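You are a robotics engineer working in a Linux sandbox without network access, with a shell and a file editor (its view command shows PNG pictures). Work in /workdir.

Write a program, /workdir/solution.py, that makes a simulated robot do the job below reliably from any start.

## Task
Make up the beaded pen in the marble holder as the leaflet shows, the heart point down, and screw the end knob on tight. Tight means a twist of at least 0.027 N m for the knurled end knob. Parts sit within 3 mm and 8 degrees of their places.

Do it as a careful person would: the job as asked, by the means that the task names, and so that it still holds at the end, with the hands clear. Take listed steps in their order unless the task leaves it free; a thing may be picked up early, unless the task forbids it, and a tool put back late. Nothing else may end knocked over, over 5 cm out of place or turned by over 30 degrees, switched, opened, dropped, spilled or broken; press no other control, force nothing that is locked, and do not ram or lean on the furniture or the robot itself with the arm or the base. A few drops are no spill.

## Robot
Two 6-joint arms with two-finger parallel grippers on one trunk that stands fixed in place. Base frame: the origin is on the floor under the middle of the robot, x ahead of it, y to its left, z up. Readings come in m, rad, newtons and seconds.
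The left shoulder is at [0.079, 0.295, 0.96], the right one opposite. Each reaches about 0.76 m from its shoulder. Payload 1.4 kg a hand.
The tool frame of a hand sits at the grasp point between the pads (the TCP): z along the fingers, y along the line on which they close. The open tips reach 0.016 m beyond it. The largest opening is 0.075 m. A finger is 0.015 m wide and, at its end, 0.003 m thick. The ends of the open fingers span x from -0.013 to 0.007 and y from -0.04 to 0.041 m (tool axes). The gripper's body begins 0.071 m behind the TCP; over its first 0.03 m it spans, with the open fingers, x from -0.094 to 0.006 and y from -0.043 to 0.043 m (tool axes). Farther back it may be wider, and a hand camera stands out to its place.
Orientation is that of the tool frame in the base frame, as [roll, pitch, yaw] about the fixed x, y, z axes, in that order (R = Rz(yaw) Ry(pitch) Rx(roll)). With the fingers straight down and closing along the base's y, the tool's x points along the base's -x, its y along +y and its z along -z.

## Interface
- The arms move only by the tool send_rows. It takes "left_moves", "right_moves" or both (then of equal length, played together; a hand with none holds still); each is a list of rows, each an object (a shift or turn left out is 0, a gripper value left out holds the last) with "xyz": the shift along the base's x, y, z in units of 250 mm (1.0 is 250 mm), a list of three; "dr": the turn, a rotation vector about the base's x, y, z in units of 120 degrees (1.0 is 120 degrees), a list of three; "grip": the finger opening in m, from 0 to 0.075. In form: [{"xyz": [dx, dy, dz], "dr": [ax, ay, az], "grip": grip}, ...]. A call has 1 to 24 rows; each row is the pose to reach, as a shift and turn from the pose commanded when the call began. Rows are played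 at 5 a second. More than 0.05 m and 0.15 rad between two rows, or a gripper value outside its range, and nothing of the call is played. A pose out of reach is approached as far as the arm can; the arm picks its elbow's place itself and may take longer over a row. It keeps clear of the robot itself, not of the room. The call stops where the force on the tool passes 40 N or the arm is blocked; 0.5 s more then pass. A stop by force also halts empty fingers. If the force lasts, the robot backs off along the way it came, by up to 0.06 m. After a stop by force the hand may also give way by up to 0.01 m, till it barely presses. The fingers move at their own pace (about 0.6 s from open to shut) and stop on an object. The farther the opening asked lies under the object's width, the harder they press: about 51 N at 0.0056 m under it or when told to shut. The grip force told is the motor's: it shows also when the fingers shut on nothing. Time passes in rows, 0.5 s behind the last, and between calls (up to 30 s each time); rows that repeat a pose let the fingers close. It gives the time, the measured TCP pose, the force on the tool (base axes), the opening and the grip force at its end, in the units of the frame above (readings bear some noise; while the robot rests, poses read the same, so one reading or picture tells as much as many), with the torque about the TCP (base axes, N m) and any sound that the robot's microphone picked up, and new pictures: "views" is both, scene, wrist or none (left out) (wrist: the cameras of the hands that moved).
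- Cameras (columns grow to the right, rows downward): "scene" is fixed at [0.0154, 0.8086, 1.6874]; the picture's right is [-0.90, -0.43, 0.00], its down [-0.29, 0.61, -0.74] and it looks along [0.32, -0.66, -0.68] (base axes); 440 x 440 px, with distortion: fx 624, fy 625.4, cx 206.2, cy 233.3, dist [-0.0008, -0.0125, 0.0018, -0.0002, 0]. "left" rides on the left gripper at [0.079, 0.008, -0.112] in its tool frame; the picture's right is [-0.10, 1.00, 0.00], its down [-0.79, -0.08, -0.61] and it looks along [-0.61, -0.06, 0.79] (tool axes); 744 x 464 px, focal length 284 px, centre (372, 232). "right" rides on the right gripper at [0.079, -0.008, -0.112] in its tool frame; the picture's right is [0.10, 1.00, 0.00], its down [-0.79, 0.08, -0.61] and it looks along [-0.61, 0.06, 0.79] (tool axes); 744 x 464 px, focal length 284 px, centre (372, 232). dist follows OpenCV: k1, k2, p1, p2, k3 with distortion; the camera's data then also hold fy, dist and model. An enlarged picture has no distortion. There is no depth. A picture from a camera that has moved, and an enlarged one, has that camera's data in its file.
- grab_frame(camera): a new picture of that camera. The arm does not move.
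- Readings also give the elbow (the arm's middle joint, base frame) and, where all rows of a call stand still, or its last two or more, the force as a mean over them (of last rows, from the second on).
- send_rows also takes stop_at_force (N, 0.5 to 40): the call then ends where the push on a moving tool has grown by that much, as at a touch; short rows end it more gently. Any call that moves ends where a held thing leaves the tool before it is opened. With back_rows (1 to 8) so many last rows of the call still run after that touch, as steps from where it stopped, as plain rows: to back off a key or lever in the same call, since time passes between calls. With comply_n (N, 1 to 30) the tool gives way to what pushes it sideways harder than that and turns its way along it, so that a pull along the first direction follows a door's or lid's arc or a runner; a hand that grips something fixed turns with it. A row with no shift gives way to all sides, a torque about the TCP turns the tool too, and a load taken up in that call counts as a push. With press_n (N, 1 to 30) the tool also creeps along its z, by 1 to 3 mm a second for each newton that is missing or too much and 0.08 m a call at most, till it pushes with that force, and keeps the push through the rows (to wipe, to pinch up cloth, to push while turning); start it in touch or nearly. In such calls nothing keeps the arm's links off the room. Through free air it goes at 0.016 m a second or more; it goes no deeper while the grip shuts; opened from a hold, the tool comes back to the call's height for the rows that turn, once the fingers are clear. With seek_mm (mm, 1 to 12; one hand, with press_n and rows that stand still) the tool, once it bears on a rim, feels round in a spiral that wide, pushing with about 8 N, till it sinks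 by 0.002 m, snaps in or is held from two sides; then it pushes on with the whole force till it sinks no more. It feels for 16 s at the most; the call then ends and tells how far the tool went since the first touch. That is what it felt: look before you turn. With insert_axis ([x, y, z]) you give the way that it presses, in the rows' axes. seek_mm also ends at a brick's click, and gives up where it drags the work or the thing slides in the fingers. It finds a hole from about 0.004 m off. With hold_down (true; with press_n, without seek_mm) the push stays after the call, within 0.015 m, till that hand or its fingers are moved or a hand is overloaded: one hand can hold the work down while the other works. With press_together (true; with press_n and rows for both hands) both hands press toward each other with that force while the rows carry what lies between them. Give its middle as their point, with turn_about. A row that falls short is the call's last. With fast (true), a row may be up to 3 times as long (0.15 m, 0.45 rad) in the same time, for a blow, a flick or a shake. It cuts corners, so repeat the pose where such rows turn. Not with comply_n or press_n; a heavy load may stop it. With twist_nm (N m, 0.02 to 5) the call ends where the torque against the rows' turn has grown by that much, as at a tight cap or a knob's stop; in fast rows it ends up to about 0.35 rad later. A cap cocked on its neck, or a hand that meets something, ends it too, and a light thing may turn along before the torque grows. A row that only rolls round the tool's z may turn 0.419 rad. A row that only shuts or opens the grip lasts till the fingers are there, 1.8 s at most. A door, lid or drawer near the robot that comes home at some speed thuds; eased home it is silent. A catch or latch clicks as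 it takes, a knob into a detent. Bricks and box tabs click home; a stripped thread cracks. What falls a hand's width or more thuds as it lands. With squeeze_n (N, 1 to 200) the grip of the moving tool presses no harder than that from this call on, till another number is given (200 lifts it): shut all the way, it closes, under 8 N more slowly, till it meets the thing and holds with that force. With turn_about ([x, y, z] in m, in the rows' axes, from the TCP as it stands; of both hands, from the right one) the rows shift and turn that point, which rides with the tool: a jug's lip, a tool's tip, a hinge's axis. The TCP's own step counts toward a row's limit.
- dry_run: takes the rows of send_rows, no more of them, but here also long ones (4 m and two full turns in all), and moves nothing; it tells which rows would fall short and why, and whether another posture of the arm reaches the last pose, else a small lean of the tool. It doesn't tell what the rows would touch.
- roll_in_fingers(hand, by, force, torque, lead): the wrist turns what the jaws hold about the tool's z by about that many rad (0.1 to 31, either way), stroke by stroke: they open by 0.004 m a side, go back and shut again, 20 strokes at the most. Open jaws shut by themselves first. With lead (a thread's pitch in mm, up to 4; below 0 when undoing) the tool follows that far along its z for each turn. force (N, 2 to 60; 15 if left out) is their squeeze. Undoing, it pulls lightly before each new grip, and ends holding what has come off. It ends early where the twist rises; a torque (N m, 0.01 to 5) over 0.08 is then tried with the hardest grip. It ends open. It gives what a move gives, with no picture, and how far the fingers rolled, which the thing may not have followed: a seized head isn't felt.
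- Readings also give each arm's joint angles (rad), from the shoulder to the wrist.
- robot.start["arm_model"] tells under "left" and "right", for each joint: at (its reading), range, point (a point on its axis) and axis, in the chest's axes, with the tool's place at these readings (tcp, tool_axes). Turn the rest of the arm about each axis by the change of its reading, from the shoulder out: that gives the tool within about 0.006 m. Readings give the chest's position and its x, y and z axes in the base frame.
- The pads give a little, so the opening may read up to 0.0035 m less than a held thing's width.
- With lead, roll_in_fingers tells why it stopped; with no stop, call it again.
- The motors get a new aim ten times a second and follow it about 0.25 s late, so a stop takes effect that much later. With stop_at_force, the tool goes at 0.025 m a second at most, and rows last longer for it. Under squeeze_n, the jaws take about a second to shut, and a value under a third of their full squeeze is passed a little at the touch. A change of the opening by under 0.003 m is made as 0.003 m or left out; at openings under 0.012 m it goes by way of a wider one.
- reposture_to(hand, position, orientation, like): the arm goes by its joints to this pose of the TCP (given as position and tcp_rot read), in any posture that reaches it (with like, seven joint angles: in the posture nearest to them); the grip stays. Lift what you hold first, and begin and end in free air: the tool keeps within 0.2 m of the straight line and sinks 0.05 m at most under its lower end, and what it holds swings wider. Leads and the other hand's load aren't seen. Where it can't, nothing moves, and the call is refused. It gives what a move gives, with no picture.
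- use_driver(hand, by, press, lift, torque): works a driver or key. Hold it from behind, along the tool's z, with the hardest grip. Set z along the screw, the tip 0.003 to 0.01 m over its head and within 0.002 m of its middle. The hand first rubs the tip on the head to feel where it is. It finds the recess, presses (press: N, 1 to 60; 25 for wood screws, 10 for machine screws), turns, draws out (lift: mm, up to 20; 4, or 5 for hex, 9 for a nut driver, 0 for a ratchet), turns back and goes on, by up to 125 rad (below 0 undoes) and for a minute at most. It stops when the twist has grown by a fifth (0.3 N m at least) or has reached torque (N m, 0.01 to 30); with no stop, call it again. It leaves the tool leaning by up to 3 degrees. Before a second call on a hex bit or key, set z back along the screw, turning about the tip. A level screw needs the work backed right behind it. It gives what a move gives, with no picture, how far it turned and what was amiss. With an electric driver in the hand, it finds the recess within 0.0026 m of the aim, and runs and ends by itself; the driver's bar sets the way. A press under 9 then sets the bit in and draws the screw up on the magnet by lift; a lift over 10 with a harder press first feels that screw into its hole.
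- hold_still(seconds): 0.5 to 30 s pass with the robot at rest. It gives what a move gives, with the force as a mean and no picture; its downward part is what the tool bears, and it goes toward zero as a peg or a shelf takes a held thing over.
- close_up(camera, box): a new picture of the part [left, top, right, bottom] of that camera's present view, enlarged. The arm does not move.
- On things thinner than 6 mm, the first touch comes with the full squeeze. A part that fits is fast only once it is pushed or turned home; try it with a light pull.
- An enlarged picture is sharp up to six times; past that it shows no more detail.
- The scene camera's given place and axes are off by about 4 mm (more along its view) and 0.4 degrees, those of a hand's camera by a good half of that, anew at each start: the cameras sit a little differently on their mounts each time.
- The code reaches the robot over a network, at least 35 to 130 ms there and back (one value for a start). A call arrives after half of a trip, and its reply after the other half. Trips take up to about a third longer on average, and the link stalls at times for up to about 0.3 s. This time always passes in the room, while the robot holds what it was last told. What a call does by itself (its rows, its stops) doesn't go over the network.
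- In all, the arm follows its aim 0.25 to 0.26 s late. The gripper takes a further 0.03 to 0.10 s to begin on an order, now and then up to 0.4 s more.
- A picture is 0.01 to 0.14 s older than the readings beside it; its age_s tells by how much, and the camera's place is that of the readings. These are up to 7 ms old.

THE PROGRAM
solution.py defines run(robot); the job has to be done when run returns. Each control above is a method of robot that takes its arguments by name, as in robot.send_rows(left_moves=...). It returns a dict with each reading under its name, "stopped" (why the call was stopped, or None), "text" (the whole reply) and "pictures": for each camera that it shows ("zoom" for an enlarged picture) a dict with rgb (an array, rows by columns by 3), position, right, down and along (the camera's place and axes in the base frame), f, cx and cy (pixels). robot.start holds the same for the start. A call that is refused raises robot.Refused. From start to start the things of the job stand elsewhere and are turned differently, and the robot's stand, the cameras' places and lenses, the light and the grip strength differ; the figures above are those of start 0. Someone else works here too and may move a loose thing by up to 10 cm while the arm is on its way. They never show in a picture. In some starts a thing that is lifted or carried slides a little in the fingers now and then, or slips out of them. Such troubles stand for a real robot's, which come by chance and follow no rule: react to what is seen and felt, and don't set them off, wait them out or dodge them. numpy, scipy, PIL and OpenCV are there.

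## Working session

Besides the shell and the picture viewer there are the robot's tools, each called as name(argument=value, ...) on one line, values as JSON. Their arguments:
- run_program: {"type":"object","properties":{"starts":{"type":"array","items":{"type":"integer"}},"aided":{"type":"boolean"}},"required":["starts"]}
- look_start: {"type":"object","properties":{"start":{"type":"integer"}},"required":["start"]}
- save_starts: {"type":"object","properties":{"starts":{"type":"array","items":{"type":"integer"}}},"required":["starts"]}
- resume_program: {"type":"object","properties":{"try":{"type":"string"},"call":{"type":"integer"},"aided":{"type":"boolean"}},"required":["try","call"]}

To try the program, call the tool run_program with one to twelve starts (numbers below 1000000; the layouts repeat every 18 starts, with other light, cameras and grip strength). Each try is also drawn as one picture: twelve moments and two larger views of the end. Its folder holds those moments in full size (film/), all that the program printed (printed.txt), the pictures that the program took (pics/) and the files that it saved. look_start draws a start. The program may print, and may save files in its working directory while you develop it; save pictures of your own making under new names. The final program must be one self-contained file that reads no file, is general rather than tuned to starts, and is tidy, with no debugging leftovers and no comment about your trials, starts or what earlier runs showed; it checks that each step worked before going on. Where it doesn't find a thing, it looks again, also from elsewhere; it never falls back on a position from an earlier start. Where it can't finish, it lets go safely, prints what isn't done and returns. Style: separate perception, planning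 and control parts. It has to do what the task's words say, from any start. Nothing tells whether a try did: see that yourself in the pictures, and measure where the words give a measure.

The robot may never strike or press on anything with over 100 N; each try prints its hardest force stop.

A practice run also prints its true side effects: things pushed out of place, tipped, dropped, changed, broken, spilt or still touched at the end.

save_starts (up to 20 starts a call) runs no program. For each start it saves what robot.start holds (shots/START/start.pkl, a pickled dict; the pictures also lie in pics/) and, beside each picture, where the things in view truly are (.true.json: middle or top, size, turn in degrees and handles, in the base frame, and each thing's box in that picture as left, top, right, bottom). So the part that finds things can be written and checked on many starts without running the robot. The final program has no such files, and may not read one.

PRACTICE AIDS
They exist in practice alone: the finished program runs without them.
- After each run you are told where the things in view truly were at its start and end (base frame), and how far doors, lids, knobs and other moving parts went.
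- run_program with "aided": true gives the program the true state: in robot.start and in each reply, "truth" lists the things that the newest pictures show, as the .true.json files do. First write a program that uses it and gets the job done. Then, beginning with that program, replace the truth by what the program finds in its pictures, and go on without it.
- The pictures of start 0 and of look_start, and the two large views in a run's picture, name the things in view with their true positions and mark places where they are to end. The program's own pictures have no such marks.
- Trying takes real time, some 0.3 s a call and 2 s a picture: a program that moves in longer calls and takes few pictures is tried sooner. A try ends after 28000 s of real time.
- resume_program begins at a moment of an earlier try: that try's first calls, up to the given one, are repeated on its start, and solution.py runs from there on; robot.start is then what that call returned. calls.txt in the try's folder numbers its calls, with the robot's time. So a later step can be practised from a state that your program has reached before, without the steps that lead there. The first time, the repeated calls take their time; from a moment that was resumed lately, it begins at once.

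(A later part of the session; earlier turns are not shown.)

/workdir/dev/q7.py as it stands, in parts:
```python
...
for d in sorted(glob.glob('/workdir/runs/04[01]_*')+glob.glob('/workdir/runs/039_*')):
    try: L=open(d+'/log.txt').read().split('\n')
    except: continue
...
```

View /workdir/a.png

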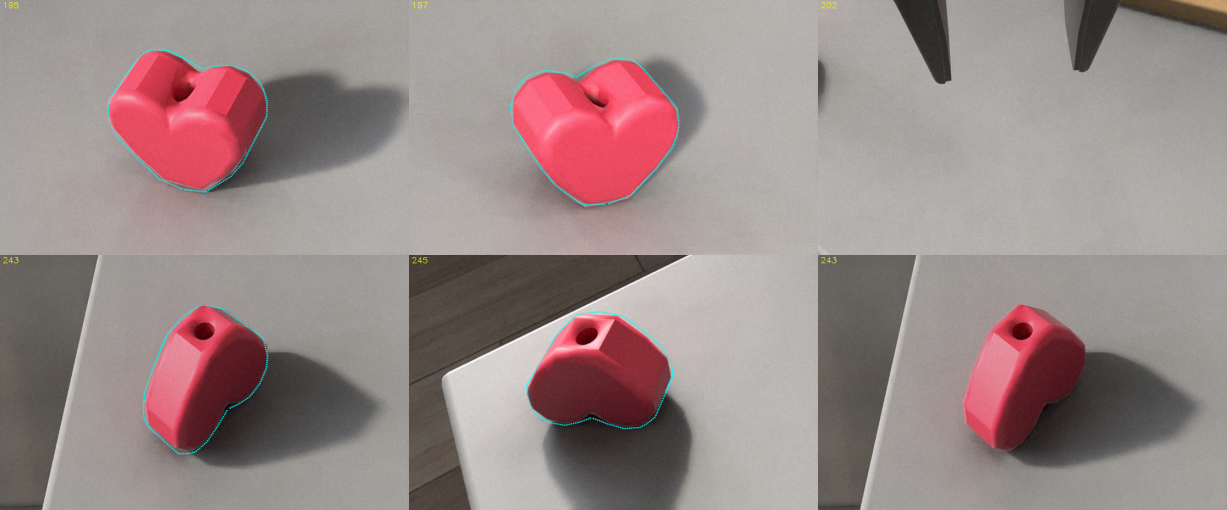

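```bash
cd /workdir; grep -h -H "identify" runs/0[34]*/log.txt | grep -v "pen barrel" | grep -v "tilt 0 \|None" | sed 's/runs\///; s/\/log.txt//' | awk '{k=$1; sub(/:.*/,"",k); if(!(k in s)){s[k]=1; print}}' | cut -c1-200; echo; grep -H "PICK heart" runs/0*/log.txt | grep "w26" | cut -c1-150; grep -c "not where it lay" runs/04*/log.txt | grep -v ":0"; cat src/35_locate.py
```

```text
032_start8:[304] identify [301, 304] purple bead [442.6 138.7 743.3] -> purple bead [442.9 148.9 743.7] axlying 83/10 yaw83 T-off [-6.1 3.9 -3.3] yaw 7 tilt 83 [0.91, 1]
040_start43:[246] identify [244, 246] end knob [ 530. -156. 738.] -> end knob [ 529.7 -154.  737.8] axlying 13/0 yaw13 T-off [14.7 2. -9.2] yaw -78 tilt 90 [0.66, 0.83]
040_start45:[59] identify [57, 59] purple bead [572. 74. 738.] -> purple bead [568.4 72.8 739.8] axlying 110/11 yaw110 T-off [-4.6 5.8 -7.2] yaw -142 tilt 97 [1, 1]
040_start47:[199] identify [196, 199] end knob [ 508. -186. 748.] -> gold spacer [ 506.1 -187.4 750.1] axlying 13/0 yaw13 T-off [-4.9 -6.4 -5.9] yaw -75 tilt 90 [1, 0.98]
040_start50:[104] identify [102, 104] purple bead [546. -22. 738.] -> purple bead [546. -22.7 740.3] axlying 59/23 yaw59 T-off [-10.  -0.7 -6.7] yaw -31 tilt 68 [1, 1]
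040_start52:[360] identify [358, 360] green bead [ 370. -158. 743.] -> green bead [ 371.2 -159.  743.2] axlying 144/55 yaw144 T-off [-1.8 -1. -4.8] yaw 173 tilt 36 [1, 0.99]
041_start61:[363] identify [361, 363] end knob [ 532. -158. 738.] -> end knob [ 529.4 -154.5 738.9] axlying 12/0 yaw12 T-off [14.4 1.5 -8.1] yaw -78 tilt 90 [0.65, 0.83]
041_start63:[97] identify [94, 97] purple bead [568. 74. 743.] -> purple bead [568.4 72.4 739.4] axlying 107/5 yaw107 T-off [-4.6 4.4 -7.6] yaw -142 tilt 97 [1, 0.98]
041_start66:[201] identify [198, 201] purple bead [606. -20. 735.] -> purple bead [603.1 -22.1 735.8] axlying 72/10 yaw72 T-off [ -4.9 -2.1 -11.2] yaw 145 tilt 83 [1, 0.93]
042_start77:[149] identify [147, 149] purple bead [446. -70. 744.] -> purple bead [447.2 -68.9 742. ] axlying -99/23 yaw-99 T-off [ 0.2 0.1 -5. ] yaw 0 tilt 112 [1, 0.88]
042_start79:[263] identify [261, 263] end knob [ 530. -156. 738.] -> end knob [ 529.2 -154.4 737.9] axlying 10/0 yaw10 T-off [14.2 1.6 -9.1] yaw -78 tilt 90 [0.65, 0.83]
042_start81:[164] identify [162, 164] purple bead [566. 72. 743.] -> purple bead [565.6 72.1 741.6] axlying 105/6 yaw105 T-off [-7.4 5.1 -5.4] yaw -142 tilt 97 [1, 1]
044_start85:[151] identify [149, 151] purple bead [564. -12. 739.] -> purple bead [563.9 -11.8 736.7] axlying 149/25 yaw149 T-off [ 0.9 -4.8 -10.3] yaw 105 tilt 112 [1, 0.97]
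044_start86:[101] identify [98, 101] purple bead [546. -22. 739.] -> purple bead [546. -24.3 739.2] axlying 60/30 yaw60 T-off [-10.  -2.3 -7.8] yaw -31 tilt 68 [1, 0.9]
044_start91:[245] identify [243, 245] heart bead [380. 354. 742.] -> heart bead [377.9 353.4 747.8] axlying 48/-90 yaw138 T-off [ 0.9 3.4 -2.2] yaw 139 tilt 180 [0.97, 0.97]
044_start97:[244] identify [242, 244] end knob [ 530. -156. 739.] -> end knob [ 529.8 -154.3 737.1] axlying 10/0 yaw10 T-off [14.8 1.7 -9.9] yaw -78 tilt 90 [0.66, 0.85]

runs/032_start5/log.txt:[172] PICK heart bead l yaw -9 tilt 29 lean 0 hold 29 w26 o38 gz13 c0.64
runs/038_start41/log.txt:[311] PICK heart bead l yaw -10 tilt 29 lean 0 hold 29 w26 o38 gz13 c0.65
runs/040_start52/log.txt:[194] PICK heart bead l yaw -49 tilt 45 lean 0 hold 45 w26 o38 gz12.5 c0.84
runs/041_start59/log.txt:[282] PICK heart bead l yaw -9 tilt 29 lean 0 hold 29 w26 o38 gz13 c0.65
runs/042_start70/log.txt:[393] PICK heart bead l yaw -49 tilt 45 lean 0 hold 45 w26 o38 gz12.5 c0.84
runs/042_start77/log.txt:[265] PICK heart bead l yaw -10 tilt 34 lean 0 hold 34 w26 o38 gz12.9 c0.67
runs/044_start88/log.txt:[214] PICK heart bead l yaw -49 tilt 45 lean 0 hold 45 w26 o38 gz12.5 c0.84
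runs/044_start95/log.txt:[210] PICK heart bead l yaw -9 tilt 35 lean 0 hold 35 w26 o38 gz12.9 c0.66
runs/040_start46/log.txt:3
runs/040_start48/log.txt:1
runs/040_start52/log.txt:1
runs/041_start54/log.txt:1
runs/041_start55/log.txt:1
runs/041_start56/log.txt:1
runs/041_start59/log.txt:1
runs/041_start66/log.txt:1
runs/042_start73/log.txt:6
runs/042_start77/log.txt:1
runs/042_start82/log.txt:1
runs/042_start84/log.txt:1
runs/044_start85/log.txt:1
runs/044_start86/log.txt:1
runs/044_start88/log.txt:1
runs/044_start91/log.txt:1
# =============================================================================
# Perception: exact poses from enlarged pictures
# =============================================================================

FOUND = 0.45        # share of its outline that has to show for a part to count as seen


def shade(view, point, metres):
    """The picture's brightness on a log scale, smoothed over that much at the point's distance."""
    grey = np.log(view.rgb.mean(2, dtype=np.float32) + 10)
    return cv2.GaussianBlur(grey, None, max(metres * view.f / view.depth(point), 0.5))


def find_bore(views, centre):
    """The direction of a round bead's bore, from the dark mouths that show and those that fail to."""
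    k = np.arange(2500) + 0.5
    axes = level(k * 2.399963) * np.sqrt(1 - (k / len(k)) ** 2)[:, None] + (k / len(k))[:, None] * UP
    first = unit(np.cross(axes, [0.6, 0.8, 0.0]))
    angles = np.arange(10)[:, None] * np.pi / 5
    around = np.cos(angles) * first[:, None] + np.sin(angles) * np.cross(axes, first)[:, None]
    scores = np.zeros(len(axes))
    for view in views:
        toward, image = unit(view.place - centre), shade(view, centre, 0.0003)
        facing = axes @ toward
        ends = (axes * np.sign(facing)[:, None])[:, None]
        mouth = view.sample(image, view.project(centre + 0.006 * ends + 0.0011 * around)).mean(1)
        rim = view.sample(image, view.project(centre + 0.007 * ends + 0.0033 * around))
        contrast = np.clip(np.percentile(rim, 25, axis=1) - mouth, 0, 1.2)
        scores += np.clip((np.abs(facing) - 0.2) / 0.35, 0, 1) * (contrast - 0.15)
    weights = np.maximum(scores - scores.max() + 0.1, 0) * (np.abs(axes @ axes[scores.argmax()]) > 0.97)
    axis = np.linalg.eigh((axes.T * weights) @ axes)[1][:, -1]
    return axis * np.sign(axis[2] + 1e-9)


def lying_along(axis):
    """A part's frame with its bore along the axis and its y level."""
    return spin(heading(axis)) @ rot([0, angle_between(axis, UP), 0])


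def resting_guesses(sighting):
    """Each part that has the sighted colour, in each way in which it may lie."""
    if sighting.kind is BARREL:
        turned = [spin(end + nudge) @ sighting.R for end in (0, np.pi) for nudge in np.linspace(-0.1, 0.1, 5)]
        return [(Part(BARREL, sighting.p - PINK_MIDDLE * R[:, 2], R), 0.05) for R in turned]
    return [(Part(kind, sighting.p, spin(np.radians(yaw)) @ rot(turn)), 0.2 if period else 0.001)
            for kind in (PURPLE, GREEN, HEART, SPACER, KNOB) if kind.colour == sighting.kind.colour
            for turn, period in kind.rests for yaw in range(0, period or 1, 30)]


def identify(views, sighting):
    """The part that enlarged pictures from different sides show at a sighted place, or None."""
    best, best_score = None, FOUND
    for guess, yaw_spread in resting_guesses(sighting):
        prior = spread_about(np.eye(3), 0.006, [0.015, 0.015, yaw_spread])
        fit = fit_outline(guess.kind.pieces, views, guess.p, guess.R, prior, reach=0.010, slack=0.0005)
        excess = max(spill(view, guess.kind.pieces, fit.p, fit.R) for view in fit.views) * (guess.kind is not BARREL)
        score = fit.support - excess + 0.03 * (guess.axis[2] > 0.99)
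        if score > best_score and min(fit.supports) > 0.6 * FOUND:
            best, best_score = (guess, fit), score
    if best is None:
        return None
    guess, fit = best
    R = spin(heading((fit.R @ guess.R.T)[:, 0])) @ guess.R
    if guess.kind.is_ball:
        axis = find_bore(fit.views, fit.p)
        R = np.eye(3) if axis[2] > np.cos(np.radians(25)) else lying_along(axis)
    return Part(guess.kind, fit.p, R, True)


def relocate(views, part):
    """A resting part's pose as the last picture shows it, with the earlier ones for depth; None if it is gone."""
    turning = not part.kind.is_ball and (part.axis[2] < 0.99 or part.kind is HEART)
    slack = [0.0007 if view.model is views[-1].model else 0.002 for view in views[:-1]] + [0.0001]
    for first, rise in ((0, 0.004), (-1, 0.0005)):      # if the pictures disagree, the last one alone has to do
        prior = spread_about(np.eye(3), [0.004, 0.004, rise], [0.002, 0.002, 0.05 if turning else 0.002])
        fit = fit_outline(part.kind.pieces, views[first:], part.p, part.R, prior, slack=slack[first:])
        if fit.supports[-1] - spill(fit.views[-1], part.kind.pieces, fit.p, fit.R) > 0.9 * FOUND:
            return replace(part, p=fit.p, R=fit.R)
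    return None


def socket_in(view, guess):
    """The ray to the socket's mouth and the heading of one of its flats, or None if it does not show."""
    def shifts_within(wide, high, step):
        aside, upward = combinations_of(*(np.arange(-reach, reach + 1e-6, step) for reach in (wide, high)))
        offsets = np.outer(aside, across) + np.outer(upward, np.cross(toward, across))
        return (view.project(guess + offsets) - view.project(guess))[:, None]

    def values(points, shifts):
        return view.sample(image, view.project(guess + points.reshape(-1, 3)) + shifts)

    toward = unit(view.place - guess)
    across = unit(np.cross(UP, toward))
    image, shifts = shade(view, guess, 0.0002), shifts_within(0.012, 0.003 + 0.011 * toward[2], 0.0005)
    disc, ring = turned_solid([(1.5, -1.5), (3.5, -1.5)], 12), turned_solid([(9, 0), (11, 0)], 12)
    darkness = np.percentile(values(ring, shifts), 35, axis=1) - values(disc, shifts).mean(1)
    if darkness.max() < 0.42:
        return None
    shifts, image = shifts[darkness.argmax()] + shifts_within(0.003, 0.002, 0.0002), np.exp(image / 2)
    yaws, scores = np.radians(np.arange(0, 60, 2)), []
    for yaw in yaws:
        out, along = (level(yaw + start + np.arange(6) * np.pi / 3)[:, None] for start in (0, np.pi / 2))
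        edges = np.array([apothem * (out + np.linspace(-0.45, 0.45, 6)[:, None] * along) + z * UP
                          for apothem, z in ((0.00525, -0.00155), (0.0068, 0.0))])
        steps = values(edges + 0.0003 * out, shifts) - values(edges - 0.0003 * out, shifts)
        scores.append(np.sqrt(np.abs(steps.reshape(len(shifts), 12, -1).mean(2))).sum(1))
    k, j = np.unravel_index(np.argmax(scores), (len(yaws), len(shifts)))
    return view.ray(view.project(guess) + shifts[j, 0]), yaws[k]


def locate_socket(views, guess, fewest):
    """The socket's mouth and the heading of one of its flats. It has to show in so many of the pictures."""
    seen = [(view.place, *found) for view in views if (found := socket_in(view, guess))]
    if len(seen) < fewest:
        raise Setback("the holder's socket does not show")
    places, rays, yaws = map(np.array, zip(*seen))
    return nearest_point(places, rays, guess), np.angle(np.exp(6j * yaws).sum()) / 6


def fit_fingers(view, hand):
    """The fit that displaces a picture so that this hand's fingers show where they are."""
    p, R, opening = hand
    return fit_outline(finger_ends(opening), [view], p, R, spread_about(R, 1e-5, 1e-3), 0.010, 0.008, p)


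def mend_mount(model, views):
    """Correct a camera's place on its hand, across its line of sight, by where its own fingers show."""
    shifts = [(fit_fingers(view, view.hands[0]).views[0].place - view.place) @ view.axes for view in views]
    model.mount_place = model.mount_place + model.mount_axes[:, :2] @ np.median(shifts, 0)[:2]


def locate_load(views, load):
    """The held part, from the holding hand's picture and then the watching one's, and the pictures made to agree.

    The part may have slid along the pads, and turned about the line on which they close.
    """
    (own, watching), kind, slack = views, load.kind, 0.003
    part, pieces = load.part(own.tcp, own.tool), kind.pieces
    fingers = fit_fingers(watching, own.hands[0])
    if fingers.support > FOUND:
        watching, slack = fingers.views[0], 0.0007
    if kind.soft:
        squash = np.eye(3) - max(0.0, 1 - own.opening / load.width) * np.outer(load.turn[1], load.turn[1])
        pieces = tuple((colour, points @ squash) for colour, points in pieces)

    def fit_turned(angle, slid):
        turn, pad = rot(angle * own.tool[:, 1]), own.tcp + PAD_DEPTHS[0] * own.tool[:, 2]
        prior = spread_about(own.tool, [slid, 0.0005, slid], 0.002 if kind.is_ball else [0.015, 20 * slid, 0.015])
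        return fit_outline(pieces, [own, watching], pad + turn @ (part.p - pad), turn @ part.R, prior,
                           0.003 + 1.5 * slid, [0.0003, slack])

    fit = fit_turned(0.0, 0.002)
    if min(fit.supports) < 0.75:
        angles = np.radians([0] if kind.is_ball else np.arange(-3, 4) * (4 if kind is BARREL else 10))
        fits = [(fit, 0.0)] + [(fit_turned(angle, 0.004), 0.4 if angle else 0.15) for angle in angles]
        fit = max(fits, key=lambda tried: sum(tried[0].supports) - tried[1])[0]
    if min(fit.supports) < 0.7 * FOUND:
        raise Setback(f"the {kind.name} does not show between the fingers")
    return replace(part, p=fit.p, R=fit.R), fit.views


def locate_pen(views, pen, count, before=None, slack=0.00005):
    """The standing pen with so many beads on, and the pictures made to agree. before is a part over the rod's end."""
    def fit_from(guess):
        pieces = pen_pieces(count) + (((None, (before.points - guess.p) @ guess.R),) if before else ())
        prior = spread_about(np.eye(3), 0.004, [0.025, 0.025, 0.002])
        return fit_outline(pieces, views, guess.p, guess.R, prior, 0.008, slack, before and before.p)

    upright = Part(BARREL, pen.at(MOUTH_LEVEL) - MOUTH_LEVEL * UP, turn_onto(pen.axis, UP) @ pen.R)
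    fit = max(map(fit_from, (pen, upright)), key=lambda fit: fit.support)
    if min(fit.supports) < 0.6 * FOUND:
        raise Setback("the pen is not where it stood")
    return replace(pen, p=fit.p, R=fit.R), fit.views


def height_on_pen(views, pen, kind, expected):
    """How high in the barrel's frame a part of this kind sits on the rod, if it is near that height; else None."""
    prior = spread_about(pen.R, [0.0007, 0.0007, 0.004], [0.02, 0.02, 0.2 if kind is HEART else 0.002])
    fits = [fit_outline(kind.pieces, views, pen.at(expected), pen.R @ spin(np.radians(yaw)), prior, 0.005, 0.0003)
            for yaw in range(0, kind.rests[0][1] or 1, 30)]
    fit = max(fits, key=lambda fit: fit.support)
    offset = (fit.p - pen.p) @ pen.R
    return offset[2] if fit.support > FOUND and norm(offset[:2]) < 0.002 else None
```

```bash
cd /workdir; cat src/10_geometry.py | head -80; cat src/17_obstacles.py; cat dev/devrun.py
```

```text
# =============================================================================
# Geometry
# =============================================================================

UP = np.array([0.0, 0.0, 1.0])
MOVING_JOINTS = [0, 1, 3, 4, 5, 6]      # the readings list a seventh joint that is fixed
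SHOULDER, ELBOW, WRIST = 1, 2, [3, 4]   # among them: those that lift the whole arm, bend it, and bend the wrist


def unit(v):
    v = np.asarray(v, float)
    return v / np.maximum(np.linalg.norm(v, axis=-1, keepdims=True), 1e-12)


def norm(v):
    return np.linalg.norm(v, axis=-1)


def rot(vector):
    """Rotation matrix (or matrices) of a rotation vector."""
    vector = np.array(vector, float)
    return Rotation.from_rotvec(vector.reshape(-1, 3)).as_matrix().reshape(vector.shape + (3,))


def rotvec(matrix):
    return Rotation.from_matrix(np.reshape(matrix, (-1, 3, 3))).as_rotvec().reshape(np.shape(matrix)[:-1])


def spin(yaw):
    """Rotation (or rotations) about the upright."""
    return rot(np.multiply.outer(yaw, UP))


def apply(R, v):
    """Each vector turned by its rotation."""
    return np.einsum("...ij,...j->...i", R, v)


def wrap(angle, period=2 * np.pi):
    return (angle + period / 2) % period - period / 2


def heading(v):
    return np.arctan2(v[..., 1], v[..., 0])


def level(angle):
    """Horizontal unit vector with that heading."""
    return np.stack([np.cos(angle), np.sin(angle), np.zeros_like(angle)], axis=-1)


def angle_between(a, b):
    return np.arccos(np.clip(np.sum(unit(a) * unit(b), axis=-1), -1, 1))


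def turn_onto(a, b):
    """The smallest rotation that takes direction a to direction b."""
    axis = np.cross(a, b)
    if norm(axis) < 1e-9:
        axis = frame_around(a)[:, 0]
    return rot(unit(axis) * angle_between(a, b))


def frame_around(axis):
    """A right-handed frame whose third column is the axis."""
    z = unit(axis)
    x = unit(np.cross([0.0, 1.0, 0.0] if abs(z[1]) < 0.9 else [1.0, 0.0, 0.0], z))
    return np.column_stack([x, np.cross(z, x), z])


def tool_rotation(yaw, tilt):
    """Fingers down with the camera behind, then tipped forward by tilt and headed along yaw."""
    return spin(yaw) @ rot(np.multiply.outer(tilt, [0, -1, 0])) @ np.diag([-1.0, 1.0, -1.0])


def combinations_of(*lists):
    """Arrays that run through every combination of the lists' items together."""
    picks = np.indices([len(items) for items in lists]).reshape(len(lists), -1)
    return [np.asarray(items)[pick] for items, pick in zip(lists, picks)]

def box_points(length, width, bottom, top):
    return np.array([(x * length / 2, y * width / 2, z)
                     for z in (bottom, top) for x, y in ((1, 1), (-1, 1), (-1, -1), (1, -1))])


BOARD = box_points(0.136, 0.100, 0.0, 0.010)
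BOARD_PEGS = np.array([(x, y, 0.017) for x in (-0.046, 0.0, 0.046) for y in (-0.028, 0.028)])
REST_HEIGHT, REST_BED = 0.020, 0.009        # REST_BED: from the barrel down to the pen rest's plate
FAR = 0.04                                  # larger gaps are not told apart

# The tape dispenser about its middle, with its pink blade toward -x: corners, margin and height of each piece.
DISPENSER_SIDE, DISPENSER_HEIGHT = 0.107, 0.082
DISPENSER_BLADE = np.linspace([-0.044, -0.028, 0], [-0.044, 0.024, 0], 14)
DISPENSER = ((box_points(0.105, 0.110, 0, 0)[:4], 0.004, 0.019), (DISPENSER_BLADE[[0, -1]], 0.013, 0.036),
             (box_points(0.045, 0.024, 0, 0)[:4] + [0.017, 0.039, 0], 0.009, DISPENSER_HEIGHT))


@dataclass(eq=False)
class Block:
    """An upright obstacle over a convex footprint, given by its corners and a rounding radius."""

    corners: np.ndarray
    radius: float
    top: float

    def aside(self, points):
        """Level distance of each point from the footprint; below zero inside."""
        corners = np.atleast_2d(self.corners) @ np.array([1, 1j, 0])[:self.corners.shape[-1]]
        offsets = (points[..., 0] + 1j * points[..., 1])[..., None] - corners
        sides = np.roll(corners, -1) - corners
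        shares = offsets * sides.conj() / np.maximum(np.abs(sides) ** 2, 1e-12)
        inside = (shares.imag > 0).all(-1) | (shares.imag < 0).all(-1)
        return np.abs(offsets - shares.real.clip(0, 1) * sides).min(-1) * np.where(inside, -1, 1) - self.radius

    def gap(self, points, radii=0.0):
        """Distance of each point or sphere from the block; below zero inside."""
        corners, margin = np.atleast_2d(self.corners), self.radius + radii + FAR
        near = points[..., 2] < self.top + radii + FAR
        for k in (0, 1):
            near &= (points[..., k] > corners[:, k].min() - margin) & (points[..., k] < corners[:, k].max() + margin)
        aside, above = self.aside(points[near]), points[near][:, 2] - self.top
        gaps = np.full(points.shape[:-1], np.inf)
        gaps[near] = np.where((aside > 0) & (above > 0), np.hypot(aside, above), np.maximum(aside, above))
        return np.minimum(gaps - radii, FAR)


@dataclass(eq=False)
class Wall:
    """A sheet and all that is behind it."""

    middle: np.ndarray
    normal: np.ndarray
    half_width: float = np.inf

    def gap(self, points, radii=0.0):
        along = unit(np.cross(self.normal, UP))
        beside = np.abs(points @ along - self.middle @ along) - self.half_width
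        return np.maximum(points @ self.normal - self.middle @ self.normal, beside) - radii


@dataclass(eq=False)
class Part:
    """A part and where it is. While it is only sighted, its kind is a guess from its colour."""

    kind: Kind
    p: np.ndarray
    R: np.ndarray = field(default_factory=lambda: np.eye(3))
    identified: bool = False

    @property
    def points(self):
        return self.p + self.kind.points @ self.R.T

    @property
    def axis(self):
        return self.R[:, 2]

    @property
    def foot(self):
        return self.points[:, 2].min()

    def at(self, height):
        """The point on its axis at that height in its own frame."""
        return self.p + height * self.axis

    def as_sighting(self):
        return Part(BARREL, self.at(PINK_MIDDLE), self.R) if self.kind is BARREL else Part(self.kind, self.p)

    @property
    def block(self):
        points = self.points
        if self.kind is BARREL:
            return Block(np.array([self.at(-ROD_TOP), self.at(ROD_TOP)]), 0.006, points[:, 2].max())
        doubt = 0.0 if self.identified else 0.004
        return Block(self.p, norm((points - self.p)[:, :2]).max() + doubt, points[:, 2].max() + doubt)


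def standing_pen(mouth):
    return Part(BARREL, mouth - MOUTH_LEVEL * UP)


@dataclass(eq=False)
class Load:
    """A part in a hand: its place and turn in the tool frame, and the hand's turn when it was picked up."""

    kind: Kind
    offset: np.ndarray
    turn: np.ndarray
    width: float
    picked_with: np.ndarray

    def part(self, p, R):
        return Part(self.kind, p + R @ self.offset, R @ self.turn, True)

    def tool_pose(self, p, R):
        """The pose (or poses) of the tool that gives the part this pose."""
        tool = R @ self.turn.T
        return p - tool @ self.offset, tool

    def felt_as(self, opening):
        """The opening tells whether the six-sided barrel is held by its flats or by its corners."""
        if self.kind is BARREL and (opening < 0.0103) != (self.width < 0.0103):
            self.turn, self.width = self.turn @ spin(np.pi / 6), 0.0215 - self.width

    @property
    def overhang(self):
        """How far the fingertips reach past the part's lower end."""
        return max(0.0, -((fingertips(self.width) - self.offset) @ self.turn[:, 2]).min() - self.kind.height / 2)


@dataclass(eq=False)
class Scene:
    """What is known of the table."""

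    table: float
    walls: list
    blocks: list = field(default_factory=list)
    bare: np.ndarray = None         # mask of the free table on the grid
    holder: np.ndarray = None       # the socket's mouth
    socket_yaw: float = None        # the heading of one of its flats
    parts: list = field(default_factory=list)
    pen: Part = None                # the barrel, once it stands in the holder
    soundings: list = field(default_factory=list)       # points measured on the table's top

    def obstacles(self, without=()):
        things = self.walls + self.blocks + [part.block for part in self.parts if part not in without]
        if self.holder is not None:
            things.append(Block(self.holder, HOLDER_RADIUS + 0.002, self.holder[2]))
        if self.pen and self.pen not in without:
            things.append(Block(self.pen.at(0.04), 0.014, self.pen.at(ROD_TOP + KNOB.height)[2]))
        return [thing for thing in things if thing not in without]

    def table_at(self, point):
        """The table's height as measured near a place."""
        soundings = np.array(self.soundings + [np.r_[self.holder[:2], self.table]])
        return np.average(soundings[:, 2], weights=1 / (norm((soundings - point)[:, :2]) + 0.03) ** 2)

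    def support(self, part):
        """The block on which a part lies, or None for the table."""
        under = [block for block in self.blocks if block.corners.ndim > 1 and block.aside(part.at(
            part.kind.grips[0][2])) < 0 and part.foot > (self.table + min(block.top, self.table + 0.014)) / 2]
        return min(under, key=lambda block: abs(block.top - part.foot), default=None)
"""dev wrapper: logs, saved views, checkpoints"""
from harness import *
import traceback
np.set_printoptions(precision=1,suppress=True,linewidth=200)
LOG=[None];T0=time.time()
def log(*a):
    if LOG[0] is None: LOG[0]=open('log.txt','w')
    print('[%d]'%COUNT[0],*[__import__('re').sub(r'array|np.float64|\.0(?=\D)','',str(round(x,2) if isinstance(x,float) else x)).replace('  ',' ') for x in a],file=LOG[0],flush=True)
def mm(v): return np.round(np.asarray(v,float)*1000,1)
def dg(v): return np.round(np.degrees(v),1)
def keep(v):
    w=copy.copy(v);w.rgb=None;w.cache={};v.n=w.n=COUNT[0]
    os.makedirs('v',exist_ok=True);pickle.dump((w,dict(TRUTH)),open('v/%d.pkl'%COUNT[0],'wb'))
    cv2.imwrite('v/%d.png'%COUNT[0],v.rgb[...,::-1],[cv2.IMWRITE_PNG_COMPRESSION,1])
def wrap_fn(owner,name,after=None,before=None):
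    f=getattr(owner,name)
    @functools.wraps(f)
    def g(*a,**k):
        if before: before(*a,**k)
        r=f(*a,**k)
        if after: after(r,*a,**k)
        return r
    setattr(owner,name,g)
KN={'purple bead':PURPLE,'gold spacer':SPACER,'heart bead':HEART,'green bead':GREEN,'knurled end knob':KNOB,'pen barrel':BARREL}
NK={v.name:k for k,v in KN.items()}
def truth_of(kind,p):
    ts=TRUTH.get(NK[kind.name])
    if not ts: return ''
    t=min(ts,key=lambda t:norm(np.array(t['centre'])-p))
    return 'T-off %s yaw %s tilt %s'%(mm(p-np.array(t['centre'])),t['yaw'],t['tilt'])
def pd(p): return 'None' if p is None else '%s %s ax%s yaw%d %s'%(p.kind.name,mm(p.p),dg(p.axis[:2]) if p.axis[2]>0.9 else 'lying %d/%d'%(dg(heading(p.axis)),dg(np.arcsin(p.axis[2]))),dg(heading(p.R[:,0])),truth_of(p.kind,p.p))
def gd(g):
    R=g.load.picked_with;u=g.load.turn[:,2]
    return '%s yaw%4d tilt%3d lean%3d hold%3d w%4.1f o%2d gz%.1f c%.2f'%(g.planner.model.side[0],np.degrees(heading(np.cross(R[:,1],UP))),np.degrees(np.arctan2(-R[2,0],-R[2,2])),np.degrees(np.arcsin(R[2,1])),np.degrees(np.arctan2(-u[0],-u[2])),g.load.width*1000,g.opening*1000,g.load.offset[2]*1000,g.cost)
FITS=[];CALLS=[]
def ns(views): return [getattr(v,'n',None) for v in views]
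def record(name):
    def b(views,*a,**k):
        FITS.clear();os.makedirs('c',exist_ok=True)
        vs=[]
        for v in views: w=copy.copy(v);w.rgb=None;w.cache={};vs.append(w)
        pickle.dump((vs,a,k,dict(TRUTH)),open('c/%d_%s_%d.pkl'%(COUNT[0],name,len(CALLS)),'wb'));CALLS.append(name)
    return b
def sup(): return np.round(max(FITS,key=lambda f:f.support).supports,2).tolist() if FITS else None
def kind_reduce(k): return (getattr,(sys.modules['lib'].KINDS_,k.name))
class _K: pass
def _kind(name): return [k for k in KN.values() if k.name==name][0]
Kind.__reduce__=lambda k:(_kind,(k.name,))
SENDS=[]
def install():
    def bs(a,aims,grip=(),**o): a._b=(a.motors.copy(),a.joints.copy(),a.aim.copy(),a.lag.state.copy())
    wrap_fn(Arm,'send',lambda r,a,aims,grip=None,**o:SENDS.append((COUNT[0],a.side,*a._b,np.array(aims),a.motors.copy(),a.joints.copy(),grip,o,getattr(a,'_path',None))) or setattr(a,'_path',None),bs)
    wrap_fn(Arm,'follow',None,lambda a,path,free=True,**o:setattr(a,'_path',(np.array(path),free)))
    wrap_fn(Arm,'zoom',lambda v,*a,**k:keep(v));wrap_fn(Arm,'look',lambda v,*a,**k:keep(v))
    wrap_fn(lib,'fit_outline',lambda f,*a,**k:FITS.append(f))
    wrap_fn(lib,'calibrate',lambda r,*a:log('calib %.2f'%r))
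    wrap_fn(lib,'read_scene',lambda s,*a:log('scene table',mm(s.table),'holder',mm(s.holder),'pen',bool(s.pen),'walls',len(s.walls),'blocks',len(s.blocks),[(p.kind.name[:3],*mm(p.p).astype(int).tolist()) for p in s.parts]),record('read_scene'))
    wrap_fn(lib,'identify',lambda p,V,s:log('identify',ns(V),s.kind.name,mm(s.p),'->',pd(p),sup()),record('identify'))
    wrap_fn(lib,'relocate',lambda p,V,s:log(' relocate',ns(V),p and mm(p.p-s.p),pd(p),sup()),record('relocate'))
    wrap_fn(lib,'locate_socket',lambda r,V,g,**k:log(' socket',ns(V),r and (mm(r[0]),mm(r[0]-g),dg(r[1])),[(t['centre'],t['yaw']) for t in TRUTH.get('marble pen holder',[])]),record('locate_socket'))
    wrap_fn(lib,'locate_load',lambda r,V,l:log('  load',ns(V),'off',mm((r[0].p-V[0].tcp)@V[0].tool),pd(r[0]),'F%.2f'%FITS[0].support,np.round([f for f in FITS if f.p is r[0].p][0].supports,2).tolist(),len(FITS),mm(r[1][1].place-V[1].place)),record('locate_load'))
    wrap_fn(lib,'locate_pen',lambda r,V,*a,**k:log('  pen',ns(V),pd(r[0]),sup()),record('locate_pen'))
    wrap_fn(lib,'height_on_pen',lambda r,V,pen,K,e:log('  height',K.name,r and mm(r),'expected',mm(e),sup()),record('height_on_pen'))
    wrap_fn(Job,'pick',lambda a,j,g,p:log('picked opening',mm(a.opening)),lambda j,g,p:log('PICK',p.kind.name,gd(g)))
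    wrap_fn(Arm,'shut',lambda r,a,s:log('  shut',s,mm(a.opening),'at',mm(a.pose[0])))
    wrap_fn(Arm,'pinch',lambda r,a,s:log('  pinch',mm(a.opening),a.grip_force,'at',mm(a.pose[0])))
    wrap_fn(lib,'mend_mount',None,lambda m,V:log('mount',m.side,[(mm((f.views[0].place-v.place)@v.axes),round(f.support,2)) for v in V for f in [fit_fingers(v,v.hands[0])]]))
    wrap_fn(Job,'put_down',None,lambda j,a,pose=None:log('PUT DOWN',pose and mm(pose[0])))
    wrap_fn(Arm,'landing',lambda r,a,p,t:log('  landing miss',mm(r[0]),'wrist',mm((r[1]-a.joints)[WRIST])))
    wrap_fn(Arm,'dip',lambda r,a,by:log('  dip',mm(by),'went',mm(a.model.pose(a._b[1])[0][2]-a.pose[0][2]),mm(a.motors-a._b[0])))
    wrap_fn(Job,'measure',lambda r,j,w:log(' => across, along',mm(r)))
    wrap_fn(Job,'post_watcher',lambda r,c,w,t,l:log(' watcher dist',mm(norm(w.partner.view().place-t)),'elev',90-dg(angle_between(w.partner.view().place-t,UP)),'az diff',dg(wrap(heading(w.partner.view().place-t)-heading(w.view().place-t))),'worker yaw',dg(heading(np.cross(w.pose[1][:,1],UP)))))
    wrap_fn(Screwing,'stroke',lambda r,s,R,sq,**k:log(' stroke',sq,k,r,'yaw',dg(heading(np.cross(s.arm.pose[1][:,1],UP))),[(n[:5],t['yaw'],t['centre'][2]) for n in ('marble pen holder','pen barrel','knurled end knob') for t in TRUTH.get(n,[])]))
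    wrap_fn(Screwing,'plan',lambda r,s:log('SCREW',s.arm.side,dg(heading(np.cross(s.first[:,1],UP))),dg(heading(np.cross(s.last[:,1],UP))),'tilt',dg(np.arccos(-s.first[2,2]))))
    def cp(j,*a):
        log('---- step',j.placed,'real %ds'%(time.time()-T0),'cpu %ds'%time.process_time())
        for V in j.views.values():
            for v in V: v.cache={}
        pickle.dump((j,dict(TRUTH),COUNT[0]),open('cp%d.pkl'%COUNT[0],'wb'))
    wrap_fn(Job,'fetch',None,cp);wrap_fn(Job,'deliver',None,cp)
    wrap_fn(Screwing,'run',None,lambda s:cp(JOB[0]))
    f=Setback.__init__
    def init(e,*a): f(e,*a);log('SETBACK',*a)
    Setback.__init__=init
JOB=[None]
def go(robot,resume=None,setbacks=3):
    lib.MOST_SETBACKS=setbacks
    install();r=attach(robot)
    try:
        if resume:
            j=JOB[0]=restore(resume);j.screwing=getattr(j,'screwing',None) or Screwing(j.crew)
            def once(o,n):
                f=getattr(o,n)
                def g(*a): setattr(o,n,f)
                setattr(o,n,g)
            once(Crew,'withdraw');once(Job,'take_stock')
        else: j=JOB[0]=Job(r)
        j.run()
    except Exception:
        log(traceback.format_exc());print(traceback.format_exc()[-1500:])
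    pickle.dump(SENDS,open('sends.pkl','wb'))
    log('END real %ds'%(time.time()-T0),'cpu %ds'%time.process_time())
```

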